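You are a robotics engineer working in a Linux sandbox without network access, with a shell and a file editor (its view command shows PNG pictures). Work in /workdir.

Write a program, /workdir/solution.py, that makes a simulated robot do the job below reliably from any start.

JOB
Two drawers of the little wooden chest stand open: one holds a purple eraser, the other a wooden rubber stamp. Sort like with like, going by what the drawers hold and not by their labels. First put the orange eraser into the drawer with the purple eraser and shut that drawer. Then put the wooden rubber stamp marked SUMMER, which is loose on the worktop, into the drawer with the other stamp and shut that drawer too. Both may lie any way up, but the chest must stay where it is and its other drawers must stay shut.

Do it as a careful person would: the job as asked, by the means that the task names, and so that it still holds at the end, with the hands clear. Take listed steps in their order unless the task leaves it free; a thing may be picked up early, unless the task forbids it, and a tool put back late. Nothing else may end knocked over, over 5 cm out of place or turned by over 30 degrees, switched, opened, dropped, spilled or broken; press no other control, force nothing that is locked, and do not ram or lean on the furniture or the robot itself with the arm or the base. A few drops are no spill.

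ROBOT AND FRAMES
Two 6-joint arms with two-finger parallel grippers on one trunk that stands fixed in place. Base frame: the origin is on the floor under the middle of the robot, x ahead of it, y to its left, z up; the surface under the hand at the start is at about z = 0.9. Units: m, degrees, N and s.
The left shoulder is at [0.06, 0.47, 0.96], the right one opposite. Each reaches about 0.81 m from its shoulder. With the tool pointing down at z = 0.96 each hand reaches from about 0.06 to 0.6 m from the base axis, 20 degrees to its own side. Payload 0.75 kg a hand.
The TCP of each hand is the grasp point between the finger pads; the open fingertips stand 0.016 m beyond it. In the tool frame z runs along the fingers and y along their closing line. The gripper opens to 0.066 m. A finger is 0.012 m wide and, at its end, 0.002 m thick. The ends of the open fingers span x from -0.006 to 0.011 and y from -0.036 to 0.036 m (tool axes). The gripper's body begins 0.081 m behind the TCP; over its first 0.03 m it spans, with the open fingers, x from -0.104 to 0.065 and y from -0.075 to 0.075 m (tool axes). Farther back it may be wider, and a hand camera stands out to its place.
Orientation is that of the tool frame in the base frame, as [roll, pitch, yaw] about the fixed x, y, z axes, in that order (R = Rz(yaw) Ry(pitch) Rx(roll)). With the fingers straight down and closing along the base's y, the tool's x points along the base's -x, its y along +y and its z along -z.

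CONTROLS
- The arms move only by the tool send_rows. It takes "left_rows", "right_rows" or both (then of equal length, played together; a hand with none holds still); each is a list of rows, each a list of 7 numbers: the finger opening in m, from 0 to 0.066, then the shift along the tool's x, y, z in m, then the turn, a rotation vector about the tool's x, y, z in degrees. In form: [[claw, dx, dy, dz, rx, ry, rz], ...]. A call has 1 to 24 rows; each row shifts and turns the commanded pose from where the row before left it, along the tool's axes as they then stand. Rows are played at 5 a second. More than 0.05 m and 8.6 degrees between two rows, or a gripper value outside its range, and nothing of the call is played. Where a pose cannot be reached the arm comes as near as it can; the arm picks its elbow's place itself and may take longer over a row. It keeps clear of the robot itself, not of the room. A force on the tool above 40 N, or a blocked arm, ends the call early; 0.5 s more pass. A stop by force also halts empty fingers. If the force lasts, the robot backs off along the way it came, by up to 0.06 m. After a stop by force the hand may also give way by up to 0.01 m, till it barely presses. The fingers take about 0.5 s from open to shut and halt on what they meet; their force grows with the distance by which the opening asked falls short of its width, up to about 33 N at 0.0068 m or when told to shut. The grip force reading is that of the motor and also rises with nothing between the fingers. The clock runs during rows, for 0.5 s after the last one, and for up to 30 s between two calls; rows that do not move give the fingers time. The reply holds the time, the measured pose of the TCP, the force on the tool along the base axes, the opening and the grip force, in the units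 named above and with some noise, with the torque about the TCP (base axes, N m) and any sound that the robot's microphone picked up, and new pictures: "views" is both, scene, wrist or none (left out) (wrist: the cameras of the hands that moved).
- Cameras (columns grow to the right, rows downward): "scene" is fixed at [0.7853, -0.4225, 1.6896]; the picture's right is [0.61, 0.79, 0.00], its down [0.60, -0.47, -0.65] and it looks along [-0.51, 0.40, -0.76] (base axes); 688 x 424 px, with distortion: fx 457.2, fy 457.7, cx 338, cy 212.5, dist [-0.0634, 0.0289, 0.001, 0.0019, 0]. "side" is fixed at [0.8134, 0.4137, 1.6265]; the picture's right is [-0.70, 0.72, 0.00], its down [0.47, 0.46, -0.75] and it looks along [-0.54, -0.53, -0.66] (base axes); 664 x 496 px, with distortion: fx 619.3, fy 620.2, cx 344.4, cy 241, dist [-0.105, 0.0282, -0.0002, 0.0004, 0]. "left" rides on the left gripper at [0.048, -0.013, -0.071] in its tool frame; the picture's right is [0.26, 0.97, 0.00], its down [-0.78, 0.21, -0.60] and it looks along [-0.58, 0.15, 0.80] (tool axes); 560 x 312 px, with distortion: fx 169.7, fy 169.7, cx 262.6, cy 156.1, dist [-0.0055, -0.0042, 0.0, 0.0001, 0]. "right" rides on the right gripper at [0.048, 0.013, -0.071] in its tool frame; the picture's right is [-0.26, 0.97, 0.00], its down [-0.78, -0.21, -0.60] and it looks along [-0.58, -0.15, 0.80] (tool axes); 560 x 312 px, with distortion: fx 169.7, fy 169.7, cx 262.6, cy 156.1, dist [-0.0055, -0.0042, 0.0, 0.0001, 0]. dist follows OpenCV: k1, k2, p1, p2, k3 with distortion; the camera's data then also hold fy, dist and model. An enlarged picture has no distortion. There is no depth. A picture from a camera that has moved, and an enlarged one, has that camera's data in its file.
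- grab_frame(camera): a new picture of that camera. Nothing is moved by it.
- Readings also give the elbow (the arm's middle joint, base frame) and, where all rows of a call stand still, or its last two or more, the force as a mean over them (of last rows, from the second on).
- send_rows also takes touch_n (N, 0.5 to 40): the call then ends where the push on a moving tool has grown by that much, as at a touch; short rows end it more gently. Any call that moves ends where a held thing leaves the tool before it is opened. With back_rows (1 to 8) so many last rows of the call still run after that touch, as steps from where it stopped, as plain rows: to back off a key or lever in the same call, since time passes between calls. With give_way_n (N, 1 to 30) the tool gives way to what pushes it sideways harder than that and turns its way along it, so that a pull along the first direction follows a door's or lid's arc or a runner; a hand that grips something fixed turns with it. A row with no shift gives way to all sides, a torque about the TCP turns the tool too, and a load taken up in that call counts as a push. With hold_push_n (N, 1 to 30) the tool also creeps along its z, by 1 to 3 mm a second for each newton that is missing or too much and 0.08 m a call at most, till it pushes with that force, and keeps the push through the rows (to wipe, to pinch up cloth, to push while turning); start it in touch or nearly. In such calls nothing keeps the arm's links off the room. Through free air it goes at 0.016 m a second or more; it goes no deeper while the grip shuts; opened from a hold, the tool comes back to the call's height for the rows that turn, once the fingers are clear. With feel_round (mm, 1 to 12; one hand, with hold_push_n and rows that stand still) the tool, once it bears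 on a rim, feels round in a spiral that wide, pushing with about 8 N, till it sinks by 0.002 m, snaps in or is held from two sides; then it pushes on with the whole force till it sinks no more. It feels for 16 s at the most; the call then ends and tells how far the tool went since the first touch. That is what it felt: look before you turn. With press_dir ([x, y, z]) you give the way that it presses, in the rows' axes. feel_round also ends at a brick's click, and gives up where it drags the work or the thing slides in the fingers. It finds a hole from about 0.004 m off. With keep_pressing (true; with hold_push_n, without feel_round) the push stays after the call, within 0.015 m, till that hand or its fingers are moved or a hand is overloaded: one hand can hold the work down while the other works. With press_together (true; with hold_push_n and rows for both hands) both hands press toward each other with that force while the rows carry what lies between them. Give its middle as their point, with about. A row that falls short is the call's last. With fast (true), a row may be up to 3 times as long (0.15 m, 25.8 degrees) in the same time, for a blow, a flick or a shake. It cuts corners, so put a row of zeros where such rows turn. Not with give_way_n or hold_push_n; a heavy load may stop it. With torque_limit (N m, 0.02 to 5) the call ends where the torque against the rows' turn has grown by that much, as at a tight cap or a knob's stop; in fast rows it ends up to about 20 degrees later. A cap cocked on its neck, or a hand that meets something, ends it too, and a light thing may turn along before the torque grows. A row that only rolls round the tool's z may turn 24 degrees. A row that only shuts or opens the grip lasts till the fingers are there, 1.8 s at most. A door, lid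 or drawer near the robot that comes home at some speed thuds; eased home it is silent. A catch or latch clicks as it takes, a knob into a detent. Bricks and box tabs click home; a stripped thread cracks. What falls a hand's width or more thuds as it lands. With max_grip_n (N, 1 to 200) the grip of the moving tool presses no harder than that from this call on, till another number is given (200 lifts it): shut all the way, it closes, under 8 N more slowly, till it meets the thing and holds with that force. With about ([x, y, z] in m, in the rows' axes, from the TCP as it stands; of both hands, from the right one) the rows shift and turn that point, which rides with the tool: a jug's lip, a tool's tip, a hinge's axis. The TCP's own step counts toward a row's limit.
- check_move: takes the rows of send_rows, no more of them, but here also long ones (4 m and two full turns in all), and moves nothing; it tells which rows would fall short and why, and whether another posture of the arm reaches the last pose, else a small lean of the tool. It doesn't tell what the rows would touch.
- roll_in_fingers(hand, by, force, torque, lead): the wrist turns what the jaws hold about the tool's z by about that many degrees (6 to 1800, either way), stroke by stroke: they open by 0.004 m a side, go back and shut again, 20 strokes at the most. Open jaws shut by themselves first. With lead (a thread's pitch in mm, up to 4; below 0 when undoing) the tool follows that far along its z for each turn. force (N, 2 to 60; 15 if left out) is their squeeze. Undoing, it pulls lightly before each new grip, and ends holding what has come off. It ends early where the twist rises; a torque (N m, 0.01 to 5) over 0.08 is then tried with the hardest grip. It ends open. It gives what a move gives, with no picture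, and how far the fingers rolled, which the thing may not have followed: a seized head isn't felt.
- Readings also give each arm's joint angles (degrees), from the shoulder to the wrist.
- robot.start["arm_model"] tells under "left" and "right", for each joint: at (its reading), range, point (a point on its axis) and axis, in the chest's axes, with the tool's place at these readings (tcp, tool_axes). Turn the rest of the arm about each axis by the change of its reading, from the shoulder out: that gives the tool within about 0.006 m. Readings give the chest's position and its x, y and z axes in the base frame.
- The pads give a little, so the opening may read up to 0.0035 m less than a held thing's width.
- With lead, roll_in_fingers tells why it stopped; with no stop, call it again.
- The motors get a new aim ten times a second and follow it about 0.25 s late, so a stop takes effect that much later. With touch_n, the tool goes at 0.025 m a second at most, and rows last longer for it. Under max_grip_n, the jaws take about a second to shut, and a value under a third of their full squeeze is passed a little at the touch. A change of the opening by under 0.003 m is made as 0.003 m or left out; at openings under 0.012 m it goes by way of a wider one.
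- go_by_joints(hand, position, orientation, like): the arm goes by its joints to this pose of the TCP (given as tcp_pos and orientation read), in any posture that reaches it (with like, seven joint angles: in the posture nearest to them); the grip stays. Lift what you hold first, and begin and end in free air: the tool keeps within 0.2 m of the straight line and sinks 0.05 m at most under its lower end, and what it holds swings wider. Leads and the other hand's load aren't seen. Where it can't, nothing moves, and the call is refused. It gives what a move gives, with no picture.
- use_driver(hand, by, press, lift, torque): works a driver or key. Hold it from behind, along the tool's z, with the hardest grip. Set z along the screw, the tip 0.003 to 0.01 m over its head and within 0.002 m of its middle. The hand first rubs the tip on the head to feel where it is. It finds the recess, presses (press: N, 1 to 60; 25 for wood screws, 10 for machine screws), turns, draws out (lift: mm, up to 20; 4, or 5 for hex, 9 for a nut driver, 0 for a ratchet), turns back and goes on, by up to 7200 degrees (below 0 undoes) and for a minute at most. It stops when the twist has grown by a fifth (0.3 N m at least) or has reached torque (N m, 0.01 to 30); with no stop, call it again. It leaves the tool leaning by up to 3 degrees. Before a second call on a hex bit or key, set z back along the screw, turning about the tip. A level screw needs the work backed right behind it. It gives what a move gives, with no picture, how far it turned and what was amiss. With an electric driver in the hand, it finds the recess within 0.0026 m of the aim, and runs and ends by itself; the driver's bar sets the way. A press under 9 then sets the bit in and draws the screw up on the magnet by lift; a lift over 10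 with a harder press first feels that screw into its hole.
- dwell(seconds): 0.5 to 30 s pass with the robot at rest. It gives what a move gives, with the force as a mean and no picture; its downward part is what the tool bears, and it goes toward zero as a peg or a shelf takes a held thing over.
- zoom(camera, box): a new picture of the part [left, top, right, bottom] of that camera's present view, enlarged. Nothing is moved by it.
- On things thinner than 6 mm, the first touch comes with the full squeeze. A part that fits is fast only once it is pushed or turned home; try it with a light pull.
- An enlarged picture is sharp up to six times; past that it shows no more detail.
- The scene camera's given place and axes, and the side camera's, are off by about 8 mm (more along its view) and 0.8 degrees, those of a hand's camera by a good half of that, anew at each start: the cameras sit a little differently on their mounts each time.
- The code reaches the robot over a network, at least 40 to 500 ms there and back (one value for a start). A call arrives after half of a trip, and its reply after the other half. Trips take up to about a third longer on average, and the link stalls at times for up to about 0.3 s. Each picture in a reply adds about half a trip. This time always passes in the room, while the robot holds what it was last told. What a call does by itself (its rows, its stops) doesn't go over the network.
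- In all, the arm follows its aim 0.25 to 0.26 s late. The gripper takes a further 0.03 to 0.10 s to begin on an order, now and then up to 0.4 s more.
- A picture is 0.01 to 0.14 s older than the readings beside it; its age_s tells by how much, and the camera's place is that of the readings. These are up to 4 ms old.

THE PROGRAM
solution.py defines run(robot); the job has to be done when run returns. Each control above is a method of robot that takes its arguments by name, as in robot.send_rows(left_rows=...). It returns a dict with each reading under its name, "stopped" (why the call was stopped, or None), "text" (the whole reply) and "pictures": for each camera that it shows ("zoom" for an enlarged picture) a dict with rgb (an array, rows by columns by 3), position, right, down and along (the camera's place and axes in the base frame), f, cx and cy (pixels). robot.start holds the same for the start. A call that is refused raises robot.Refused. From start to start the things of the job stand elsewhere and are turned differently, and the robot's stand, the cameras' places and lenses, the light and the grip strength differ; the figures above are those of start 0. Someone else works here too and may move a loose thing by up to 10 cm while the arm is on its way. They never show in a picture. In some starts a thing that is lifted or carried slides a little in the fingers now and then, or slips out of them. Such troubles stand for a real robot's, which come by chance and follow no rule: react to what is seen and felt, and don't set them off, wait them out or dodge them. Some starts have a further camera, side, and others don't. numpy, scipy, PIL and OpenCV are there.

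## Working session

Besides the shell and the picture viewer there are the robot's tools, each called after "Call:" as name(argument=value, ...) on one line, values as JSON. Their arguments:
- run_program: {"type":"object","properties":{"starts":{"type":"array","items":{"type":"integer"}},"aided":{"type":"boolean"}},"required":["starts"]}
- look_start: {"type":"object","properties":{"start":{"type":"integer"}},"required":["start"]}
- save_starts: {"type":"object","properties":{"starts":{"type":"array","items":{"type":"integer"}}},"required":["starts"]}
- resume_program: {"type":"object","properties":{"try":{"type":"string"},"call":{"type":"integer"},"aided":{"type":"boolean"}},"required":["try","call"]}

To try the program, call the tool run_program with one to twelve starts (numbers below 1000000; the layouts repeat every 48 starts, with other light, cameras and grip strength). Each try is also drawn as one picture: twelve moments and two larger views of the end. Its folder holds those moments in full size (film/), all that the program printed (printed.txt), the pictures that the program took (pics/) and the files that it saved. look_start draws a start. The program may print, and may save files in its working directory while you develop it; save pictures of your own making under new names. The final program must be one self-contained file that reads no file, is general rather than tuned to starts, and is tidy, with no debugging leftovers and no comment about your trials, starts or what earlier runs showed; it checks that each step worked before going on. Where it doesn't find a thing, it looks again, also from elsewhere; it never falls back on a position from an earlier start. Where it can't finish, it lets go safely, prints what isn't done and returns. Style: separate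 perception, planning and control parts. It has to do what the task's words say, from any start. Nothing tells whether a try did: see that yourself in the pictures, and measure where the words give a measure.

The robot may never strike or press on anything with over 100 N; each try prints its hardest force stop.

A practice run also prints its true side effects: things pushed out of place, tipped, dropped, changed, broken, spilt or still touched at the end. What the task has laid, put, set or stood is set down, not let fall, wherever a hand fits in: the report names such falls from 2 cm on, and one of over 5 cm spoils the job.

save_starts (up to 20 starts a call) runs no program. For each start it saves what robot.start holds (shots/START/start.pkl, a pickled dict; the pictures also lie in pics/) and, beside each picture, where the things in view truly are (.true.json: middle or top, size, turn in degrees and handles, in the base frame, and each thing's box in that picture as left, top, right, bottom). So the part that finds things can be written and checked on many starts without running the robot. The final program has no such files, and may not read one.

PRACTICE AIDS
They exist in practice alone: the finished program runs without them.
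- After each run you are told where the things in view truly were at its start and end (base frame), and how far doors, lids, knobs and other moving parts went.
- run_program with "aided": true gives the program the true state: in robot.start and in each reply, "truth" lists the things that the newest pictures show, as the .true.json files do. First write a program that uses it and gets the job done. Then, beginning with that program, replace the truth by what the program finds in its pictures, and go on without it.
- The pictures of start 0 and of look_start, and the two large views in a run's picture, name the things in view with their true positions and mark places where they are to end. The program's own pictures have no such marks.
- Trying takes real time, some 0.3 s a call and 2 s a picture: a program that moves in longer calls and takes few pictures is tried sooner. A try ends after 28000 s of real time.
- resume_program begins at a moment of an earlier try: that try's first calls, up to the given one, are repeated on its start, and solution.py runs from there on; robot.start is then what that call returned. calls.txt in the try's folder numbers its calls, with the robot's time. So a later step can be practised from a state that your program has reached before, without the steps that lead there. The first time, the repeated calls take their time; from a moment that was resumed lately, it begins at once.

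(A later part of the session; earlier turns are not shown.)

Call:
run_program(starts=[336,355,379,399,413,446])

```text
start 336: the program ran to its end; ended at 301 s after 168 calls; force stops 0; side effects: none; picture: runs/030_start336/film.png
truly, at the start (base frame, m): eraser middle [0.448, -0.297, 0.906], turned -9.0 degrees; inside of the tags drawer top [0.521, -0.029, 0.958], turned -90.0 degrees; tags drawer middle [0.518, -0.029, 0.97], slid to 0.075 (shut 0.0, open 0.075); summer stamp middle [0.321, 0.223, 0.913], turned 38.0 degrees; inside of the gems drawer top [0.521, 0.05, 0.958], turned -90.0 degrees; gems drawer middle [0.518, 0.05, 0.97], slid to 0.075 (shut 0.0, open 0.075); school stamp middle [0.54, 0.05, 0.971], turned -90.0 degrees; eraser middle [0.54, -0.028, 0.964], turned -90.0 degrees; buttons drawer middle [0.593, 0.129, 0.97], slid to 0.0 (shut 0.0, open 0.075); studs drawer middle [0.593, 0.129, 0.92], slid to 0.0 (shut 0.0, open 0.075); trim chest middle [0.6, 0.05, 0.952], turned -90.0 degrees
truly, at the end (base frame, m): eraser middle [0.584, -0.027, 0.964], turned 58.0 degrees; tags drawer middle [0.602, -0.027, 0.97], slid to 0.0 (shut 0.0, open 0.075); summer stamp middle [0.584, 0.055, 0.971], turned -93.0 degrees; inside of the gems drawer top [0.604, 0.051, 0.958], turned -89.0 degrees; gems drawer middle [0.601, 0.051, 0.97], slid to -0.0 (shut 0.0, open 0.075); foam square liner middle [0.57, 0.35, 0.9], turned -90.0 degrees; foam square middle [0.57, 0.294, 0.901], turned -90.0 degrees; top right drawer unit drawer middle [0.477, -0.5, 0.779], slid to 0.0 (shut 0.0, open 0.475)
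truly, parts that move: tags drawer slides from 0 (shut) to 75 (open) mm: 75 at the start, -0 to 75 on the way, 0 at the end; gems drawer slides from 0 (shut) to 75 (open) mm: 75 at the start, -0 to 75 on the way, -0 at the end; buttons drawer slides from 0 (shut) to 75 (open) mm: 0 at the start, 0 to 0 on the way, 0 at the end; studs drawer slides from 0 (shut) to 75 (open) mm: 0 at the start, 0 to 0 on the way, 0 at the end; top right drawer unit drawer slides from 0 (shut) to 475 (open) mm: 0 at the start, 0 to 0 on the way, 0 at the end; top middle drawer unit drawer slides from 0 (shut) to 475 (open) mm: 0 at the start, 0 to 0 on the way, 0 at the end; spares drawer slides from 0 (shut) to 75 (open) mm: 0 at the start, 0 to 0 on the way, 0 at the end; second right drawer unit drawer slides from 0 (shut) to 475 (open) mm: 0 at the start, 0 to 0 on the way, 0 at the end
Done: put the orange eraser with the purple eraser
Done: shut the purple eraser's drawer
Done: put the SUMMER stamp with the other stamp
Done: shut the other stamp's drawer

start 355: the program ran to its end; ended at 314 s after 179 calls; force stops 0; side effects: none; picture: runs/030_start355/film.png
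truly, at the start (base frame, m): eraser middle [0.406, -0.295, 0.906], turned 145.0 degrees; inside of the tags drawer top [0.521, -0.179, 0.958], turned -90.0 degrees; tags drawer middle [0.518, -0.179, 0.97], slid to 0.075 (shut 0.0, open 0.075); summer stamp middle [0.484, -0.072, 0.913], turned -100.0 degrees; gems drawer middle [0.518, -0.1, 0.97], slid to 0.075 (shut 0.0, open 0.075); eraser middle [0.54, -0.178, 0.964], turned -90.0 degrees; school stamp middle [0.54, -0.1, 0.971], turned -90.0 degrees; trim chest middle [0.6, -0.1, 0.952], turned -90.0 degrees; foam square middle [0.533, 0.218, 0.901], turned -90.0 degrees; spares drawer middle [0.593, -0.1, 0.92], slid to 0.0 (shut 0.0, open 0.075)
truly, at the end (base frame, m): eraser middle [0.583, -0.173, 0.97], turned 43.0 degrees; tags drawer middle [0.597, -0.176, 0.97], slid to 0.0 (shut 0.0, open 0.075); summer stamp middle [0.587, -0.099, 0.971], turned -86.0 degrees; gems drawer middle [0.598, -0.097, 0.97], slid to 0.0 (shut 0.0, open 0.075); foam square middle [0.533, 0.256, 0.901], turned -90.0 degrees; foam square middle [0.533, 0.243, 0.901], turned -90.0 degrees; foam square middle [0.545, 0.256, 0.901], turned -90.0 degrees
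truly, parts that move: tags drawer slides from 0 (shut) to 75 (open) mm: 75 at the start, -0 to 75 on the way, 0 at the end; gems drawer slides from 0 (shut) to 75 (open) mm: 75 at the start, -0 to 75 on the way, 0 at the end; spares drawer slides from 0 (shut) to 75 (open) mm: 0 at the start, 0 to 0 on the way, 0 at the end; buttons drawer slides from 0 (shut) to 75 (open) mm: 0 at the start, 0 to 0 on the way, 0 at the end; studs drawer slides from 0 (shut) to 75 (open) mm: 0 at the start, 0 to 0 on the way, 0 at the end; top middle drawer unit drawer slides from 0 (shut) to 475 (open) mm: 0 at the start, 0 to 0 on the way, 0 at the end; scraps drawer slides from 0 (shut) to 75 (open) mm: 0 at the start, 0 to 0 on the way, 0 at the end; second middle drawer unit drawer slides from 0 (shut) to 475 (open) mm: 0 at the start, 0 to 0 on the way, 0 at the end
Done: put the orange eraser with the purple eraser
Done: shut the purple eraser's drawer
Done: put the SUMMER stamp with the other stamp
Done: shut the other stamp's drawer

start 379: the program ran to its end; ended at 374 s after 223 calls; force stops 0; side effects: none; picture: runs/030_start379/film.png
truly, at the start (base frame, m): eraser middle [0.369, -0.238, 0.906], turned 0.0 degrees; inside of the tags drawer top [0.571, -0.179, 0.958], turned -90.0 degrees; tags drawer middle [0.568, -0.179, 0.97], slid to 0.075 (shut 0.0, open 0.075); summer stamp middle [0.511, -0.083, 0.913], turned -176.0 degrees; inside of the gems drawer top [0.571, -0.1, 0.958], turned -90.0 degrees; gems drawer middle [0.568, -0.1, 0.97], slid to 0.075 (shut 0.0, open 0.075); eraser middle [0.59, -0.178, 0.964], turned -90.0 degrees; school stamp middle [0.59, -0.1, 0.971], turned -90.0 degrees; foam square middle [0.583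, 0.256, 0.901], turned -90.0 degrees; foam square middle [0.583, 0.243, 0.901], turned -90.0 degrees; foam square middle [0.595, 0.256, 0.901], turned -90.0 degrees; top left drawer unit drawer middle [0.527, 0.55, 0.779], slid to 0.0 (shut 0.0, open 0.475)
truly, at the end (base frame, m): eraser middle [0.632, -0.175, 0.97], turned 43.0 degrees; tags drawer middle [0.647, -0.178, 0.97], slid to 0.0 (shut 0.0, open 0.075); summer stamp middle [0.64, -0.098, 0.972], turned 88.0 degrees; inside of the gems drawer top [0.649, -0.1, 0.958], turned -90.0 degrees; gems drawer middle [0.646, -0.1, 0.97], slid to 0.0 (shut 0.0, open 0.075)
truly, parts that move: tags drawer slides from 0 (shut) to 75 (open) mm: 75 at the start, -0 to 75 on the way, 0 at the end; gems drawer slides from 0 (shut) to 75 (open) mm: 75 at the start, -0 to 75 on the way, 0 at the end; top left drawer unit drawer slides from 0 (shut) to 475 (open) mm: 0 at the start, 0 to 0 on the way, 0 at the end; spares drawer slides from 0 (shut) to 75 (open) mm: 0 at the start, 0 to 0 on the way, 0 at the end; buttons drawer slides from 0 (shut) to 75 (open) mm: 0 at the start, 0 to 0 on the way, 0 at the end; top middle drawer unit drawer slides from 0 (shut) to 475 (open) mm: 0 at the start, 0 to 0 on the way, 0 at the end; scraps drawer slides from 0 (shut) to 75 (open) mm: 0 at the start, 0 to 0 on the way, 0 at the end; studs drawer slides from 0 (shut) to 75 (open) mm: 0 at the start, 0 to 0 on the way, 0 at the end
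Done: put the orange eraser with the purple eraser
Done: shut the purple eraser's drawer
Trying again: the right arm stopped in row 5 (right hand): the held thing left the tool.
Done: put the SUMMER stamp with the other stamp
Done: shut the other stamp's drawer

start 399: the program ran to its end; ended at 234 s after 140 calls; force stops 0; side effects: none; picture: runs/030_start399/film.png
truly, at the start (base frame, m): eraser middle [0.473, 0.286, 0.906], turned -39.0 degrees; inside of the tags drawer top [0.521, 0.471, 0.958], turned -90.0 degrees; tags drawer middle [0.518, 0.471, 0.97], slid to 0.075 (shut 0.0, open 0.075); summer stamp middle [0.364, 0.708, 0.913], turned 74.0 degrees; inside of the gems drawer top [0.521, 0.55, 0.958], turned -90.0 degrees; gems drawer middle [0.518, 0.55, 0.97], slid to 0.075 (shut 0.0, open 0.075); eraser middle [0.54, 0.472, 0.964], turned -90.0 degrees; school stamp middle [0.54, 0.55, 0.971], turned -90.0 degrees
truly, at the end (base frame, m): eraser middle [0.584, 0.473, 0.969], turned 53.0 degrees; inside of the tags drawer top [0.603, 0.472, 0.958], turned -89.0 degrees; tags drawer middle [0.6, 0.472, 0.97], slid to 0.0 (shut 0.0, open 0.075); summer stamp middle [0.583, 0.549, 0.971], turned 90.0 degrees; inside of the gems drawer top [0.601, 0.551, 0.958], turned -89.0 degrees; gems drawer middle [0.599, 0.551, 0.97], slid to 0.0 (shut 0.0, open 0.075); eraser middle [0.622, 0.473, 0.964], turned -89.0 degrees; school stamp middle [0.62, 0.551, 0.971], turned -89.0 degrees; trim chest middle [0.605, 0.551, 0.952], turned -89.0 degrees; scraps drawer middle [0.6, 0.472, 0.92], slid to 0.0 (shut 0.0, open 0.075); buttons drawer middle [0.597, 0.629, 0.97], slid to 0.0 (shut 0.0, open 0.075); spares drawer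 middle [0.599, 0.551, 0.92], slid to 0.0 (shut 0.0, open 0.075); studs drawer middle [0.597, 0.629, 0.92], slid to 0.0 (shut 0.0, open 0.075)
truly, parts that move: tags drawer slides from 0 (shut) to 75 (open) mm: 75 at the start, -0 to 75 on the way, 0 at the end; gems drawer slides from 0 (shut) to 75 (open) mm: 75 at the start, -0 to 75 on the way, 0 at the end; scraps drawer slides from 0 (shut) to 75 (open) mm: 0 at the start, 0 to 0 on the way, 0 at the end; buttons drawer slides from 0 (shut) to 75 (open) mm: 0 at the start, 0 to 0 on the way, 0 at the end; studs drawer slides from 0 (shut) to 75 (open) mm: 0 at the start, 0 to 0 on the way, 0 at the end; spares drawer slides from 0 (shut) to 75 (open) mm: 0 at the start, 0 to 0 on the way, 0 at the end; top middle drawer unit drawer slides from 0 (shut) to 475 (open) mm: 0 at the start, 0 to 0 on the way, 0 at the end; top right drawer unit drawer slides from 0 (shut) to 475 (open) mm: 0 at the start, 0 to 0 on the way, 0 at the end
Done: put the orange eraser with the purple eraser
Done: shut the purple eraser's drawer
Done: put the SUMMER stamp with the other stamp
Done: shut the other stamp's drawer

start 413: the program ran to its end; ended at 343 s after 174 calls; force stops 0; side effects: none; picture: runs/030_start413/film.png
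truly, at the start (base frame, m): eraser middle [0.414, -0.195, 0.906], turned -121.0 degrees; inside of the tags drawer top [0.521, 0.071, 0.958], turned -90.0 degrees; tags drawer middle [0.518, 0.071, 0.97], slid to 0.075 (shut 0.0, open 0.075); summer stamp middle [0.336, 0.256, 0.913], turned 157.0 degrees; inside of the gems drawer top [0.521, 0.15, 0.958], turned -90.0 degrees; gems drawer middle [0.518, 0.15, 0.97], slid to 0.075 (shut 0.0, open 0.075); school stamp middle [0.54, 0.15, 0.971], turned -90.0 degrees; eraser middle [0.54, 0.072, 0.964], turned -90.0 degrees; buttons drawer middle [0.593, 0.229, 0.97], slid to 0.0 (shut 0.0, open 0.075); trim chest middle [0.6, 0.15, 0.952], turned -90.0 degrees; studs drawer middle [0.593, 0.229, 0.92], slid to 0.0 (shut 0.0, open 0.075); foam square middle [0.558, 0.407, 0.901], turned -90.0 degrees; foam square middle [0.545, 0.431, 0.901], turned -90.0 degrees; foam square middle [0.57, 0.394, 0.901], turned -90.0 degrees; foam square middle [0.558, 0.419, 0.901], turned -90.0 degrees
truly, at the end (base frame, m): eraser middle [0.587, 0.069, 0.97], turned -49.0 degrees; inside of the tags drawer top [0.604, 0.072, 0.958], turned -88.0 degrees; tags drawer middle [0.601, 0.071, 0.97], slid to 0.0 (shut 0.0, open 0.075); summer stamp middle [0.585, 0.147, 0.971], turned 85.0 degrees; inside of the gems drawer top [0.602, 0.15, 0.958], turned -88.0 degrees; gems drawer middle [0.599, 0.15, 0.97], slid to 0.0 (shut 0.0, open 0.075); foam square middle [0.533, 0.481, 0.901], turned -90.0 degrees; foam square middle [0.533, 0.469, 0.901], turned -90.0 degrees; foam square middle [0.533, 0.493, 0.901], turned -90.0 degrees; foam square middle [0.533, 0.506, 0.901], turned -90.0 degrees; foam square middle [0.545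, 0.481, 0.901], turned -90.0 degrees; foam square middle [0.545, 0.469, 0.901], turned -90.0 degrees; foam square middle [0.545, 0.493, 0.901], turned -90.0 degrees; foam square middle [0.545, 0.456, 0.901], turned -90.0 degrees; foam square middle [0.545, 0.506, 0.901], turned -90.0 degrees; foam square middle [0.545, 0.444, 0.901], turned -90.0 degrees
truly, parts that move: tags drawer slides from 0 (shut) to 75 (open) mm: 75 at the start, -0 to 75 on the way, 0 at the end; gems drawer slides from 0 (shut) to 75 (open) mm: 75 at the start, -0 to 75 on the way, 0 at the end; buttons drawer slides from 0 (shut) to 75 (open) mm: 0 at the start, 0 to 0 on the way, 0 at the end; studs drawer slides from 0 (shut) to 75 (open) mm: 0 at the start, 0 to 0 on the way, 0 at the end; spares drawer slides from 0 (shut) to 75 (open) mm: 0 at the start, 0 to 0 on the way, 0 at the end; second right drawer unit drawer slides from 0 (shut) to 475 (open) mm: 0 at the start, 0 to 0 on the way, 0 at the end; scraps drawer slides from 0 (shut) to 75 (open) mm: 0 at the start, 0 to 0 on the way, 0 at the end
Done: put the orange eraser with the purple eraser
Done: shut the purple eraser's drawer
Done: put the SUMMER stamp with the other stamp
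Done: shut the other stamp's drawer

start 446: the program ran to its end; ended at 454 s after 214 calls; force stops 0; side effects: none; picture: runs/030_start446/film.png
truly, at the start (base frame, m): eraser middle [0.453, -0.156, 0.906], turned -24.0 degrees; inside of the tags drawer top [0.521, 0.071, 0.958], turned -90.0 degrees; tags drawer middle [0.518, 0.071, 0.97], slid to 0.075 (shut 0.0, open 0.075); summer stamp middle [0.434, 0.263, 0.913], turned -82.0 degrees; inside of the gems drawer top [0.521, 0.15, 0.958], turned -90.0 degrees; gems drawer middle [0.518, 0.15, 0.97], slid to 0.075 (shut 0.0, open 0.075); school stamp middle [0.54, 0.15, 0.971], turned -90.0 degrees; eraser middle [0.54, 0.072, 0.964], turned -90.0 degrees; buttons drawer middle [0.593, 0.229, 0.97], slid to 0.0 (shut 0.0, open 0.075); trim chest middle [0.6, 0.15, 0.952], turned -90.0 degrees; studs drawer middle [0.593, 0.229, 0.92], slid to 0.0 (shut 0.0, open 0.075); scraps drawer middle [0.593, 0.071, 0.92], slid to 0.0 (shut 0.0, open 0.075); foam square middle [0.545, 0.431, 0.901], turned -90.0 degrees; foam square middle [0.558, 0.419, 0.901], turned -90.0 degrees; foam square middle [0.558, 0.431, 0.901], turned -90.0 degrees; foam square middle [0.57, 0.419, 0.901], turned -90.0 degrees
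truly, at the end (base frame, m): eraser middle [0.596, 0.062, 0.969], turned -44.0 degrees; inside of the tags drawer top [0.615, 0.066, 0.958], turned -85.0 degrees; tags drawer middle [0.612, 0.065, 0.97], slid to 0.0002 (shut 0.0, open 0.075); summer stamp middle [0.595, 0.141, 0.971], turned -91.0 degrees; inside of the gems drawer top [0.608, 0.144, 0.958], turned -85.0 degrees; gems drawer middle [0.605, 0.144, 0.97], slid to 0.0 (shut 0.0, open 0.075); foam square middle [0.533, 0.469, 0.901], turned -90.0 degrees; foam square middle [0.545, 0.469, 0.901], turned -90.0 degrees; foam square middle [0.545, 0.481, 0.901], turned -90.0 degrees; foam square middle [0.545, 0.456, 0.901], turned -90.0 degrees; foam square middle [0.545, 0.493, 0.901], turned -90.0 degrees; foam square middle [0.545, 0.506, 0.901], turned -90.0 degrees; foam square middle [0.545, 0.431, 0.901], turned -90.0 degrees; foam square middle [0.558, 0.469, 0.901], turned -90.0 degrees; foam square middle [0.558, 0.481, 0.901], turned -90.0 degrees; foam square middle [0.558, 0.456, 0.901], turned -90.0 degrees
truly, parts that move: tags drawer slides from 0 (shut) to 75 (open) mm: 75 at the start, 0.2 to 75 on the way, 0.2 at the end; gems drawer slides from 0 (shut) to 75 (open) mm: 75 at the start, -0 to 75 on the way, 0 at the end; buttons drawer slides from 0 (shut) to 75 (open) mm: 0 at the start, 0 to 0 on the way, 0 at the end; studs drawer slides from 0 (shut) to 75 (open) mm: 0 at the start, 0 to 0 on the way, 0 at the end; scraps drawer slides from 0 (shut) to 75 (open) mm: 0 at the start, 0 to 0 on the way, 0 at the end; spares drawer slides from 0 (shut) to 75 (open) mm: 0 at the start, 0 to 0 on the way, 0 at the end
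Done: put the orange eraser with the purple eraser
Trying again: the chest slid with the drawer.
Done: shut the purple eraser's drawer
Done: put the SUMMER stamp with the other stamp
Done: shut the other stamp's drawer
```

View /workdir/runs/030_start446/film.png

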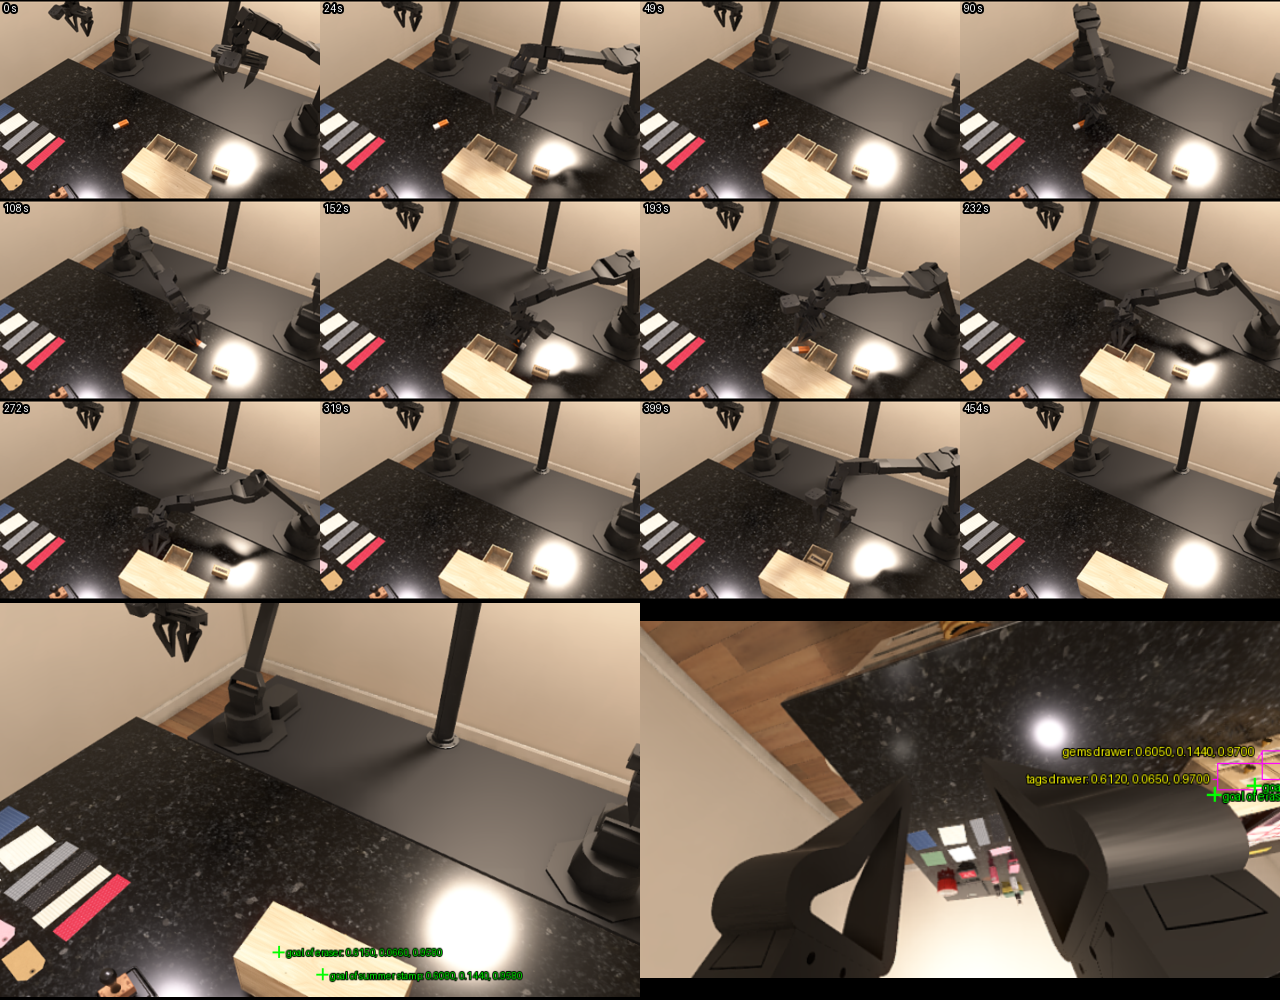

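```bash
cd /workdir; cp solution.py dev/final_v1.py; cat parts/70_job.py
```

```text
# =============================================================================
# The job
# =============================================================================

class Hold:
    """A thing in a hand. held is its pose in the tool frame, and taken what that was at first."""

    def __init__(self, arm, thing, frame, roll):
        self.arm, self.thing, self.grasp = arm, thing, Grasp(thing, roll)
        self.held = self.taken = inverse(arm.tool) @ frame

    @property
    def grip(self):
        """The tool's pose in the thing's frame, turned as for the grasp."""
        return inverse(self.held @ self.grasp.roll)

    @property
    def frame(self):
        return self.arm.tool @ self.held

    def is_gripped(self):
        return -5 * MM < self.arm.width - 2 * self.grasp.half[1] < 4 * MM


class Job:
    WORKTOP = (0.15, 0.72)
    TRIES = 18

    def __init__(self, robot):
        self.refused = robot.Refused
        self.arms = {hand: Arm(robot, hand) for hand in HANDS}
        self.cameras = {hand: HandCamera(robot, arm) for hand, arm in self.arms.items()}
        self.fixed = [FixedCamera(robot, name) for name in robot.start["pictures"] if name not in HANDS]
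        self.chest = self.chest_at_first = None
        self.residents = {}                            # what lay in the drawers: its column and its pose in the chest
        self.places = {}                               # the pose of each loose thing that is known to lie somewhere
        self.handled = set()                           # the things that a hand has had
        self.misses = 0                                # sightings that were of no use; other cameras then look first
        self.attempt = 0                               # how often the present step has been tried before
        self.clutter = None                            # see find_clutter
        self.hold = None
        self.active = None                             # the arm that isn't parked
        self.way_back = []                             # poses that lead it out of a tight place, the last one first

    # ---- moving ----

    def things(self, without=None):
        """The things whose places are known, with their poses."""
        residents = [(thing, self.chest.frame @ local) for thing, (_, local) in self.residents.items()]
        return residents + [(thing, frame) for thing, frame in self.places.items() if thing is not without]

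    def room(self, without=None):
        return Room(self.chest, self.things(without), self.clutter)

    def travel(self, arm, tool, without=None):
        """Takes an arm through free air, after parking the other one."""
        if self.active not in (None, arm):
            self.park()
        load = np.zeros((0, 3))
        if self.hold:
            load = carry(self.hold.held, box_frame_points(self.hold.thing.box(), 8 * MM))
        route = plan_route(arm.kinematics, self.room(without), arm.joints, arm.kinematics.inverse(tool),
                           max(arm.opening, arm.width), load)
        if route is None:
            raise Setback("no free way was found")
        self.active = arm
        arm.follow(route, 0.02 if self.hold else 0.035)

    def park(self):
        if self.active:
            self.travel(self.active, pose(self.active.nominal.shoulder + [0.2, 0, 0.2]) @ turn("y", -10) @ DOWN)
            self.active = None

    def enter(self, arm, tool, step=0.01):
        """Goes straight into a tight place, and remembers the way back."""
        self.way_back.append(arm.tool)
        arm.line(tool, step)

    def withdraw(self):
        while self.way_back:
            self.active.line(self.way_back.pop())

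    def point_at(self, target, distance, lean, azimuth, arms=None):
        """Brings a hand's camera to look at a place; gives the camera."""
        plans = {arm: plan_look(arm.kinematics, self.room(), target, distance, lean, azimuth)
                 for arm in arms or self.arms.values()}
        arm = max(plans, key=lambda arm: plans[arm][0] + 2 * (arm is self.active))
        if plans[arm][0] < -20:
            raise Setback("no hand can look there")
        arm.opening = Gripper.OPEN
        self.travel(arm, plans[arm][1])
        return self.cameras[arm.hand]

    def persist(self, step, *arguments):
        """Tries a step till it works, getting clear after each setback."""
        for attempt in range(self.TRIES):
            self.attempt = attempt
            try:
                if attempt:
                    self.recover()
                return step(*arguments)
            except (Setback, self.refused) as setback:
                print(f"Trying again: {setback}.")
                reason = setback
        raise Failure(reason)

    def recover(self):
        if self.hold and not self.hold.is_gripped():
            self.hold = None
        if self.active:
            self.withdraw()
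            self.active.reset_aim()

    # ---- looking ----

    def prepare(self, arm):
        """Finds the hand's camera on its mount, with the fingers held up against the room's far side."""
        self.active = arm
        arm.reset_aim()
        for azimuth in (-20, 0, -35, 20):
            arm.opening = Gripper.OPEN
            self.travel(arm, shift(0.45, 0.33 * arm.side, 1.2) @ turn("z", azimuth * arm.side) @ turn("y", -65) @ DOWN)
            if self.cameras[arm.hand].find_mount():
                break
        self.park()

    def viewpoints(self, skip=0):
        """Cameras to search with, one after the other: the fixed ones, then the hands' from several places.

        The first few are put off to the end.
        """
        places = [((0.42, y, TABLE_Z), 0.27, 28, 0) for y in (0.1, -0.2, 0.4, -0.55, 0.7)]
        if self.chest:
            before = carry(self.chest.frame, [(-0.06, 0, 0)])[0]
            places = [(before, 0.2, 55, azimuth) for azimuth in (0, 50, -50)] + places
        sources = self.fixed + places
        for source in sources[skip:] + sources[:skip]:
            try:
                if source in self.fixed:
                    self.park()
                yield source if source in self.fixed else self.point_at(*source)
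            except Setback:
                self.recover()

    def survey(self):
        for camera in self.viewpoints():
            self.chest = find_chest(camera)
            if self.chest:
                break
        else:
            raise Failure("the chest wasn't found")
        self.chest_at_first = self.chest.frame
        self.persist(self.inspect)

    def glance(self, things):
        """Notes what the fixed cameras show of these things, and of anything else that lies before the chest."""
        self.park()
        for camera in self.fixed[::-1]:
            for thing in things:
                frame = None if thing in self.places else self.search_worktop(camera, thing, 0.45)
                if frame is not None:
                    self.places[thing] = frame
        camera = self.fixed[0]
        register(camera, camera.look(self.chest.corners(0.04)), self.chest)
        self.clutter = find_clutter(camera.look(), self.chest)

    def inspect(self):
        """Sees how far the drawers stand out and what they hold."""
        middle = carry(self.chest.frame, [(-0.03, Chest.COLUMNS[np.argsort(self.chest.out)[1:]].mean(), 0.08)])[0]
        camera = self.point_at(middle, 0.15, (47, 40, 55)[self.attempt % 3], (0, 25, -25, 0)[self.attempt % 4])
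        view = camera.look(self.chest.corners(0.02))
        if not register(camera, view, self.chest):
            raise Setback("the chest doesn't show well")
        outs = [drawer_out(view, self.chest, column) for column in range(3)]
        self.chest.out = [old if new is None else new for old, new in zip(self.chest.out, outs)]
        view = camera.look(np.concatenate([self.chest.corners(0.01, k) for k in np.argsort(self.chest.out)[1:]]))
        register(camera, view, self.chest)
        residents = find_residents(view, self.chest)
        if not residents:
            raise Setback("what the drawers hold doesn't show well")
        for thing, (column, frame) in residents.items():
            self.residents[thing] = column, inverse(self.chest.frame) @ frame

    def search_worktop(self, camera, thing, reach):
        """Looks for a thing on the worktop, this far to either side of the chest; gives its pose or None."""
        register(camera, camera.look(self.chest.corners(0.04)), self.chest)
        area = (self.WORKTOP, self.chest.frame[1, 3] + np.array([-reach, reach]))
        may_stand = thing in self.handled and thing.is_stout
        return find_thing(camera, camera.look(), thing, self.chest, area, (0, 90) if may_stand else (0,))

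    def drawer_views(self, column):
        """Views into an open drawer from above and from either side, one after the other."""
        for lean, azimuth in ((12, 0), (35, 60), (35, -60)):
            camera = self.point_at(self.chest.corners(0, column).mean(0), 0.12, lean, azimuth)
            view = camera.look(self.chest.corners(0.025, column))
            if register(camera, view, self.chest):
                yield view

    def sightings(self, thing):
        """What look after look shows of a thing: from where the hand is, about the chest, in the drawers, all over."""
        if self.active:
            yield self.search_worktop(self.cameras[self.active.hand], thing, 0.45)
        for reach in (0.45, 0.9):
            for count, camera in enumerate(self.viewpoints(self.misses // 2 % 5), 1):
                yield self.search_worktop(camera, thing, reach)
                if count == len(self.fixed) and thing in self.handled:
                    for column, _ in self.residents.values():
                        yield find_tumbled(list(self.drawer_views(column)), thing, self.chest, column, self.things())

    def locate(self, thing):
        for frame in self.sightings(thing):
            if frame is not None:
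                return frame
        raise Failure(f"the {thing.name} wasn't found")

    def sight(self, arm, thing, goal, loose):
        """Looks again at a thing from close by, and at the chest if that is near the thing or the hand's goal."""
        camera, frame = self.cameras[arm.hand], self.places.pop(thing)
        points = np.r_[carry(frame, thing.corners), carry(goal, Room.BODY_POINTS)]
        if Room(self.chest).distance(np.eye(4)[None], points)[0] < 49:
            register(camera, camera.look(self.chest.corners(0.02)), self.chest)
        frame = find_again(camera, thing, self.chest, frame, loose)
        if frame is None:
            self.misses += 1
            raise Setback(f"the {thing.name} isn't where it was")
        self.places[thing] = frame

    def check_grip(self):
        if not self.hold.is_gripped():
            raise Setback(f"the {self.hold.thing.name} isn't in the hand")

    def look_past_hold(self, points):
        """Corrects the holding arm by the chest's edges about these points; tells whether they were found."""
        camera = self.cameras[self.hold.arm.hand]
        view = camera.look(points)
        return register(camera, view, self.chest, view.behind(self.hold.frame, [self.hold.thing.box(2 * MM)]))

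    def watch_hold(self):
        """Looks at the held thing; gives how far it is seen to have slid in the fingers."""
        self.check_grip()
        hold, camera = self.hold, self.cameras[self.hold.arm.hand]
        view = camera.look(carry(hold.frame, box_corners(hold.thing.box(0.015))))
        hidden = view.behind(self.chest.frame, self.chest.solids())
        held = find_held(camera, view, hold.thing, [hold.held, hold.taken], hidden)
        if held is None:
            return 0
        slid = np.linalg.norm(carry(held, hold.thing.corners) - carry(hold.held, hold.thing.corners), axis=1).max()
        hold.held = held
        return slid

    # ---- picking and putting ----

    def berth(self, resident, half):
        column, local = self.residents[resident]
        return Berth(self.chest, column, carry(local, resident.corners), half)

    def best_arm(self, plan):
        """The plan of the arm that scores best, followed by that arm."""
        return max(((*plan(arm.kinematics), arm) for arm in self.arms.values()), key=lambda result: result[0])

    def choose_grasp(self, thing):
        """The way to take a thing that suits how it lies."""
        frame, room = self.places[thing], self.room(thing)
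        grasps = [Grasp(thing, roll, (18 if on_worktop(frame) else 8) * MM) for roll in thing.uprights(frame)]
        scores = [self.best_arm(lambda kin: plan_taking(kin, room, grasp, frame @ grasp.roll))[0] for grasp in grasps]
        return grasps[np.argmax(scores)]

    def plan_pick(self, thing, resident, grasp, may_stage):
        """The arm, the grasp and its row for the next move of a thing, and where to set it down first, if at all.

        If need be, it is first taken by its ends. Gives None if no hand can take it where it lies.
        """
        frame, room, berth = self.places[thing], self.room(thing), self.berth(resident, grasp.half)
        score, row, arm = self.best_arm(lambda kin: plan_stowing(kin, room, grasp, berth, frame @ grasp.roll))
        direct = (arm, grasp, row, None) if score >= -3 else None
        if direct and (score >= 2.5 or not may_stage):
            return direct
        ideal, last_row, last_arm = self.best_arm(lambda kin: plan_stowing(kin, room, grasp, berth, None))
        if ideal < -3 and not direct:
            raise Failure(f"no hand can take the {thing.name} to its drawer")

        def again(spots):
            return grasp.either_way(last_arm.kinematics, room, spots @ grasp.roll, grasp.tools(last_row[None]))[0]

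        plan, least = direct, min(score - ideal, -3) if direct else -9
        if ideal > score + 0.8 or not direct:
            firsts = [(grasp, 0)]
            if on_worktop(frame) and not direct:
                firsts.append((Grasp(thing, grasp.roll @ turn("z", 90)), 4))
            for first, handicap in firsts:
                if least < -handicap:
                    value, spot, row, arm = self.best_arm(
                        lambda kin: plan_staging(kin, room, self.chest, first, frame, again))
                    if value - handicap > least:
                        plan, least = (arm, first, row, spot), value - handicap
        return plan

    def approach(self, arm, thing, tool):
        """Goes straight to a thing, looking at it on the way. tool gives the goal by what is known of it."""
        self.travel(arm, backed(tool(), STAND_OFF))
        self.sight(arm, thing, tool(), 8)
        self.enter(arm, backed(tool(), 0.028), 0.015)
        arm.settle(backed(tool(), 0.028), 2 * MM)
        self.sight(arm, thing, tool(), 3)
        if arm.miss(backed(tool(), 0.028)) > 8 * MM:
            raise Setback(f"the {thing.name} has moved")
        self.enter(arm, tool(), 0.006)
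        arm.settle(tool(), 1.5 * MM)

    def pick(self, thing, arm, grasp, row):
        roll, room, grip = grasp.roll, self.room(thing), grasp.tools(row[None])
        planned, flip = grasp.either_way(arm.kinematics, room, (self.places[thing] @ roll)[None], grip)

        def tool():
            frame = self.places[thing] @ roll @ flip
            if grasp.on_level(arm.kinematics, room, frame, frame @ grip)[0] < planned[0] - 3:
                raise Setback(f"the {thing.name} lies otherwise than it seemed to")
            return (frame @ grip)[0]

        arm.opening = grasp.opening
        self.approach(arm, thing, tool)
        arm.grip(0)
        self.handled.add(thing)
        hold = Hold(arm, thing, self.places.pop(thing), roll @ flip[0])
        if not hold.is_gripped():
            arm.grip(grasp.opening)
            raise Setback(f"the fingers missed the {thing.name}")
        self.hold = hold
        lifted = shift(z=3 * MM) @ arm.tool
        drawn_out = pose(0.06 * grasp.way_out(room, hold.frame @ hold.grasp.roll, arm.tool)) @ lifted
        self.way_back = [drawn_out, blend(lifted, drawn_out, 0.1)]
        self.withdraw()

    def drag(self, thing, grasp):
        """Draws a thing that the fingers can't get round out from the chest, by pressing on its top."""
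        frame, room = self.places[thing] @ grasp.roll, self.room(thing)
        score, grip, way, arm = self.best_arm(lambda kinematics: plan_drag(kinematics, room, self.chest, grasp, frame))
        if score < -14 or not on_worktop(frame):
            del self.places[thing]
            self.misses += 1
            raise Setback(f"no hand can get at the {thing.name}")

        def tool():
            pressing = self.places[thing] @ grasp.roll @ grip
            if room.hand(pressing[None], 0)[0] < min(room.hand((frame @ grip)[None], 0)[0] - 2, 4):
                raise Setback(f"the {thing.name} lies otherwise than it seemed to")
            return shift(z=2 * MM) @ pressing

        arm.opening = 0
        self.approach(arm, thing, tool)
        start, force = shift(z=-2 * MM) @ tool(), -7 * UP
        self.places[thing] = way @ self.places[thing]
        arm.push(shift(z=2 * MM) @ start, start, force, 2 * MM)
        arm.push(start, way @ start, force, 5 * MM)
        self.way_back = [backed(shift(z=0.01) @ arm.tool, 0.04), shift(z=0.01) @ arm.tool]
        self.withdraw()
        self.sight(arm, thing, arm.tool, 8)

    def let_go(self, opening):
        hold, self.hold = self.hold, None
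        hold.arm.grip(opening)
        self.places[hold.thing] = hold.frame
        self.withdraw()

    def set_down(self, spot=None):
        """Sets the held thing down on the free worktop."""
        hold, arm, grasp = self.hold, self.hold.arm, self.hold.grasp
        if spot is None:
            spot = plan_spot(arm.kinematics, self.room(), self.chest, grasp, lambda x: hold.grip, [], lambda x, f: 0)[1]
        self.travel(arm, pose(0.045 * grasp.way_out(self.room(), spot, spot @ hold.grip)) @ spot @ hold.grip)
        self.watch_hold()
        self.look_past_hold(None)
        tool = shift(z=2.5 * MM) @ spot @ hold.grip
        self.enter(arm, tool, 0.006)
        arm.settle(tool, 2 * MM)
        self.let_go(grasp.opening)
        self.places[hold.thing] = spot @ inverse(grasp.roll)

    def lower(self, berth, row):
        """Lowers the held thing to its place in a drawer, looking at every stage; tells whether it got there.

        If the thing slides in the fingers, the hand goes back up.
        """
        hold, arm = self.hold, self.hold.arm
        drawer, rise = self.chest.corners(0.025, berth.column), berth.rise(berth.poses(row[None]))[0]
        over_rim = rise - 13 * MM
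        for height, step, within in ((rise, 0.01, 3 * MM), (over_rim, 0.005, 1.1 * MM), (over_rim / 2, 0.005, 1.3 * MM),
                                     (0, 0.005, 1.3 * MM)):
            arm.line(berth.tool(row, height, hold.grip), step)
            self.way_back[1:] = [shift(z=rise - height) @ arm.tool]
            if height > 0 and self.watch_hold() > 2.5 * MM:
                arm.line(self.way_back.pop())
                return False
            if not self.look_past_hold(drawer) and height >= over_rim:
                raise Setback("the drawer doesn't show well")
            arm.settle(berth.tool(row, height, hold.grip), within)
            if arm.miss(berth.tool(row, height, hold.grip)) > 4 * MM:
                raise Setback("the hand didn't come to its place at the drawer")
        self.check_grip()
        return True

    def put_in(self, resident):
        """Takes the held thing over the resident's drawer from the front, lowers it and lets go."""
        hold, arm, row = self.hold, self.hold.arm, None
        berth = self.berth(resident, hold.grasp.half)
        self.watch_hold()
        for _ in range(6):
            score, row = plan_release(arm.kinematics, self.room(), berth, hold.grip, row)
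            if score < -2:
                break
            if not self.way_back:
                rise = berth.rise(berth.poses(row[None]))[0]
                self.travel(arm, shift(-0.08) @ berth.tool(row, rise + 0.01, hold.grip))
                self.way_back = [arm.tool]
                slid = self.watch_hold()
                self.look_past_hold(self.chest.corners(0.025, berth.column))
                if slid > 2.5 * MM:
                    self.way_back, row = [], None
                    continue
            if self.lower(berth, row):
                del self.way_back[0]
                return self.let_go(berth.release)
        self.withdraw()
        self.set_down()
        raise Setback(f"the {hold.thing.name} sat badly in the hand")

    def is_stowed(self, thing, frame, column):
        return self.chest.holds(column, carry(frame, box_corners(thing.box(-0.6 * MM))))

    def look_after_release(self, thing, column):
        """Notes the pose of a thing that was let go in a drawer, if a view shows it lying well inside."""
        guesses = release_guesses(thing, self.places.pop(thing))
        for view in self.drawer_views(column):
            frame = find_in_drawer(view, thing, self.chest, guesses, self.things())
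            if frame is not None and self.is_stowed(thing, frame, column):
                self.places[thing] = frame
                return

    def fetch(self, thing, resident, may_stage):
        """Takes a thing into a hand, or else moves it to where it is easier to take."""
        grasp = self.choose_grasp(thing)
        plan = self.plan_pick(thing, resident, grasp, may_stage)
        if plan is None:
            return self.drag(thing, grasp)
        arm, grasp, row, spot = plan
        self.pick(thing, arm, grasp, row)
        if spot is not None:
            self.set_down(spot)

    def stow(self, thing, resident):
        """Goes on till the thing is seen to lie in the resident's drawer."""
        column = self.residents[resident][0]
        for round_ in range(5):
            if self.hold:
                self.put_in(resident)
                self.look_after_release(thing, column)
            if thing not in self.places:
                self.places[thing] = self.locate(thing)
            if self.is_stowed(thing, self.places[thing], column):
                return
            self.fetch(thing, resident, may_stage=round_ == 0)
        raise Setback(f"the {thing.name} isn't in its drawer")

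    # ---- shutting ----

    def measure_drawer(self, column):
        """Looks how far a drawer stands out."""
        front = carry(self.chest.frame, [(-self.chest.out[column], Chest.COLUMNS[column], Chest.KNOB_Z)])[0]
        for lean, azimuth in ((42, 0), (52, 30), (52, -30)):
            camera = self.point_at(front, 0.09, lean, azimuth)
            if follow_chest(camera, camera.look(self.chest.corners(0.02)), self.chest, column):
                view = camera.look(self.chest.corners(0.01, column))
                follow_chest(camera, view, self.chest, column)
                out = drawer_out(view, self.chest, column)
                if out is not None:
                    self.chest.out[column] = out
                    return out
        raise Setback("the drawer's front doesn't show well")

    def take_knob(self, column):
        """Grips a drawer's knob; gives the arm."""
        plans = {arm: plan_push(arm.kinematics, self.chest, column, Chest.KNOB_OPENING) for arm in self.arms.values()}
        arm = max(plans, key=lambda arm: plans[arm][0] + 0.5 * (arm is self.active))
        if plans[arm][0] < -3:
            raise Failure("no hand can take the drawer's knob")
        camera, grip = self.cameras[arm.hand], shift(-self.chest.out[column]) @ plans[arm][1]
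        arm.opening = Chest.KNOB_OPENING
        self.travel(arm, backed(self.chest.frame @ grip, 0.04))
        if not register(camera, camera.look(self.chest.corners(0.02)), self.chest):
            raise Setback("the chest doesn't show well")
        self.enter(arm, self.chest.frame @ grip)
        arm.settle(self.chest.frame @ grip, 1.5 * MM)
        arm.grip(0)
        if abs(arm.width - 2 * Chest.KNOB_RADIUS) > 4 * MM:
            arm.grip(Chest.KNOB_OPENING)
            raise Setback("the fingers missed the knob")
        return arm

    def push_home(self, arm, column, moment):
        """Pushes a drawer home by its gripped knob, in strokes, till it resists or the chest begins to give.

        The chest is light, so the hand bears down on it, with a moment about its front edge too small to tip it.
        """
        start, out = self.chest.frame, self.chest.out[column]
        home = shift(out) @ inverse(start) @ arm.tool
        watchers = (camera for camera in self.fixed
                    if register(camera, camera.look(self.chest.corners(0.03)), self.chest))
        watcher = next(watchers, self.cameras[arm.hand])
        lead, slid, resistance = 0, [0], [np.inf]

        def tool(out):
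            return self.chest.frame @ shift(-out) @ home

        def force(ahead, down):
            return self.chest.frame[:3, :3] @ [ahead, 0, -down]

        for _ in range(12):
            goal = max(out - 0.02, 6 * MM) if out > 9 * MM else min(out, 0) - 1.5 * MM
            down = min(moment / (max(out, 0) + 0.013), 12)
            arm.push(tool(out - lead), tool(goal - lead), force(3.5, down), 4 * MM if goal > 0 else 0.6 * MM)
            follow_chest(watcher, watcher.look(self.chest.corners(0.03)), self.chest, column)
            out = home[0, 3] - (inverse(self.chest.frame) @ arm.tool)[0, 3]
            self.chest.out[column] = max(out, 0)
            slid.append((inverse(start) @ self.chest.frame)[0, 3])
            resistance.append(-arm.force @ start[:3, 0])
            if slid[-1] > 8 * MM:
                arm.push(tool(out), tool(out + slid[-1]), force(-2, 0), 2 * MM)
                raise Setback("the chest slid with the drawer")
            if goal < 0 and (resistance[-1] > resistance[-2] + 3 or slid[-1] > slid[-2] + 0.8 * MM or out < -2.5 * MM):
                break
            lead = np.clip(lead + out - goal, -4 * MM, 4 * MM)
        arm.push(tool(out - lead - 0.5 * MM), tool(out - lead - 0.6 * MM), force(2.7, 0), 1 * MM)

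    def shut(self, column):
        """Goes on till the drawer is seen to be shut."""
        if self.measure_drawer(column) > Chest.SHUT:
            if gap(self.chest.frame, self.chest_at_first)[0] > 0.03:
                raise Failure("the drawer can't be shut without moving the chest")
            arm = self.take_knob(column)
            try:
                self.push_home(arm, column, min(0.5 + 0.1 * self.attempt, 0.8))
            finally:
                arm.grip(Chest.KNOB_OPENING)
                self.way_back = [backed(arm.tool, 0.04)]
            self.withdraw()
            if self.measure_drawer(column) > Chest.SHUT:
                raise Setback("the drawer isn't shut")

    # ---- the whole ----

    def run(self):
        steps = [(ORANGE_ERASER, PURPLE_ERASER), (LOOSE_STAMP, OTHER_STAMP)]
        left = [text for thing, resident in steps
                for text in (f"put the {thing.name} with the {resident.name}", f"shut the {resident.name}'s drawer")]
        try:
            for arm in self.arms.values():
                self.prepare(arm)
            self.survey()
            for k, (thing, resident) in enumerate(steps):
                self.persist(self.glance, [loose for loose, _ in steps[k:]])
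                self.persist(self.stow, thing, resident)
                print("Done:", left.pop(0))
                self.places.clear()
                self.persist(self.shut, self.residents.pop(resident)[0])
                print("Done:", left.pop(0))
        except Exception as failure:                   # whatever it is, the hands have to get clear
            print(f"Giving up: {failure}. Not done: {'; '.join(left)}.")
        try:
            self.persist(self.finish)
        except Failure as failure:
            print(f"The hands aren't parked: {failure}.")

    def finish(self):
        self.recover()
        if self.hold:
            self.set_down()
        self.park()


def run(robot):
    Job(robot).run()
```

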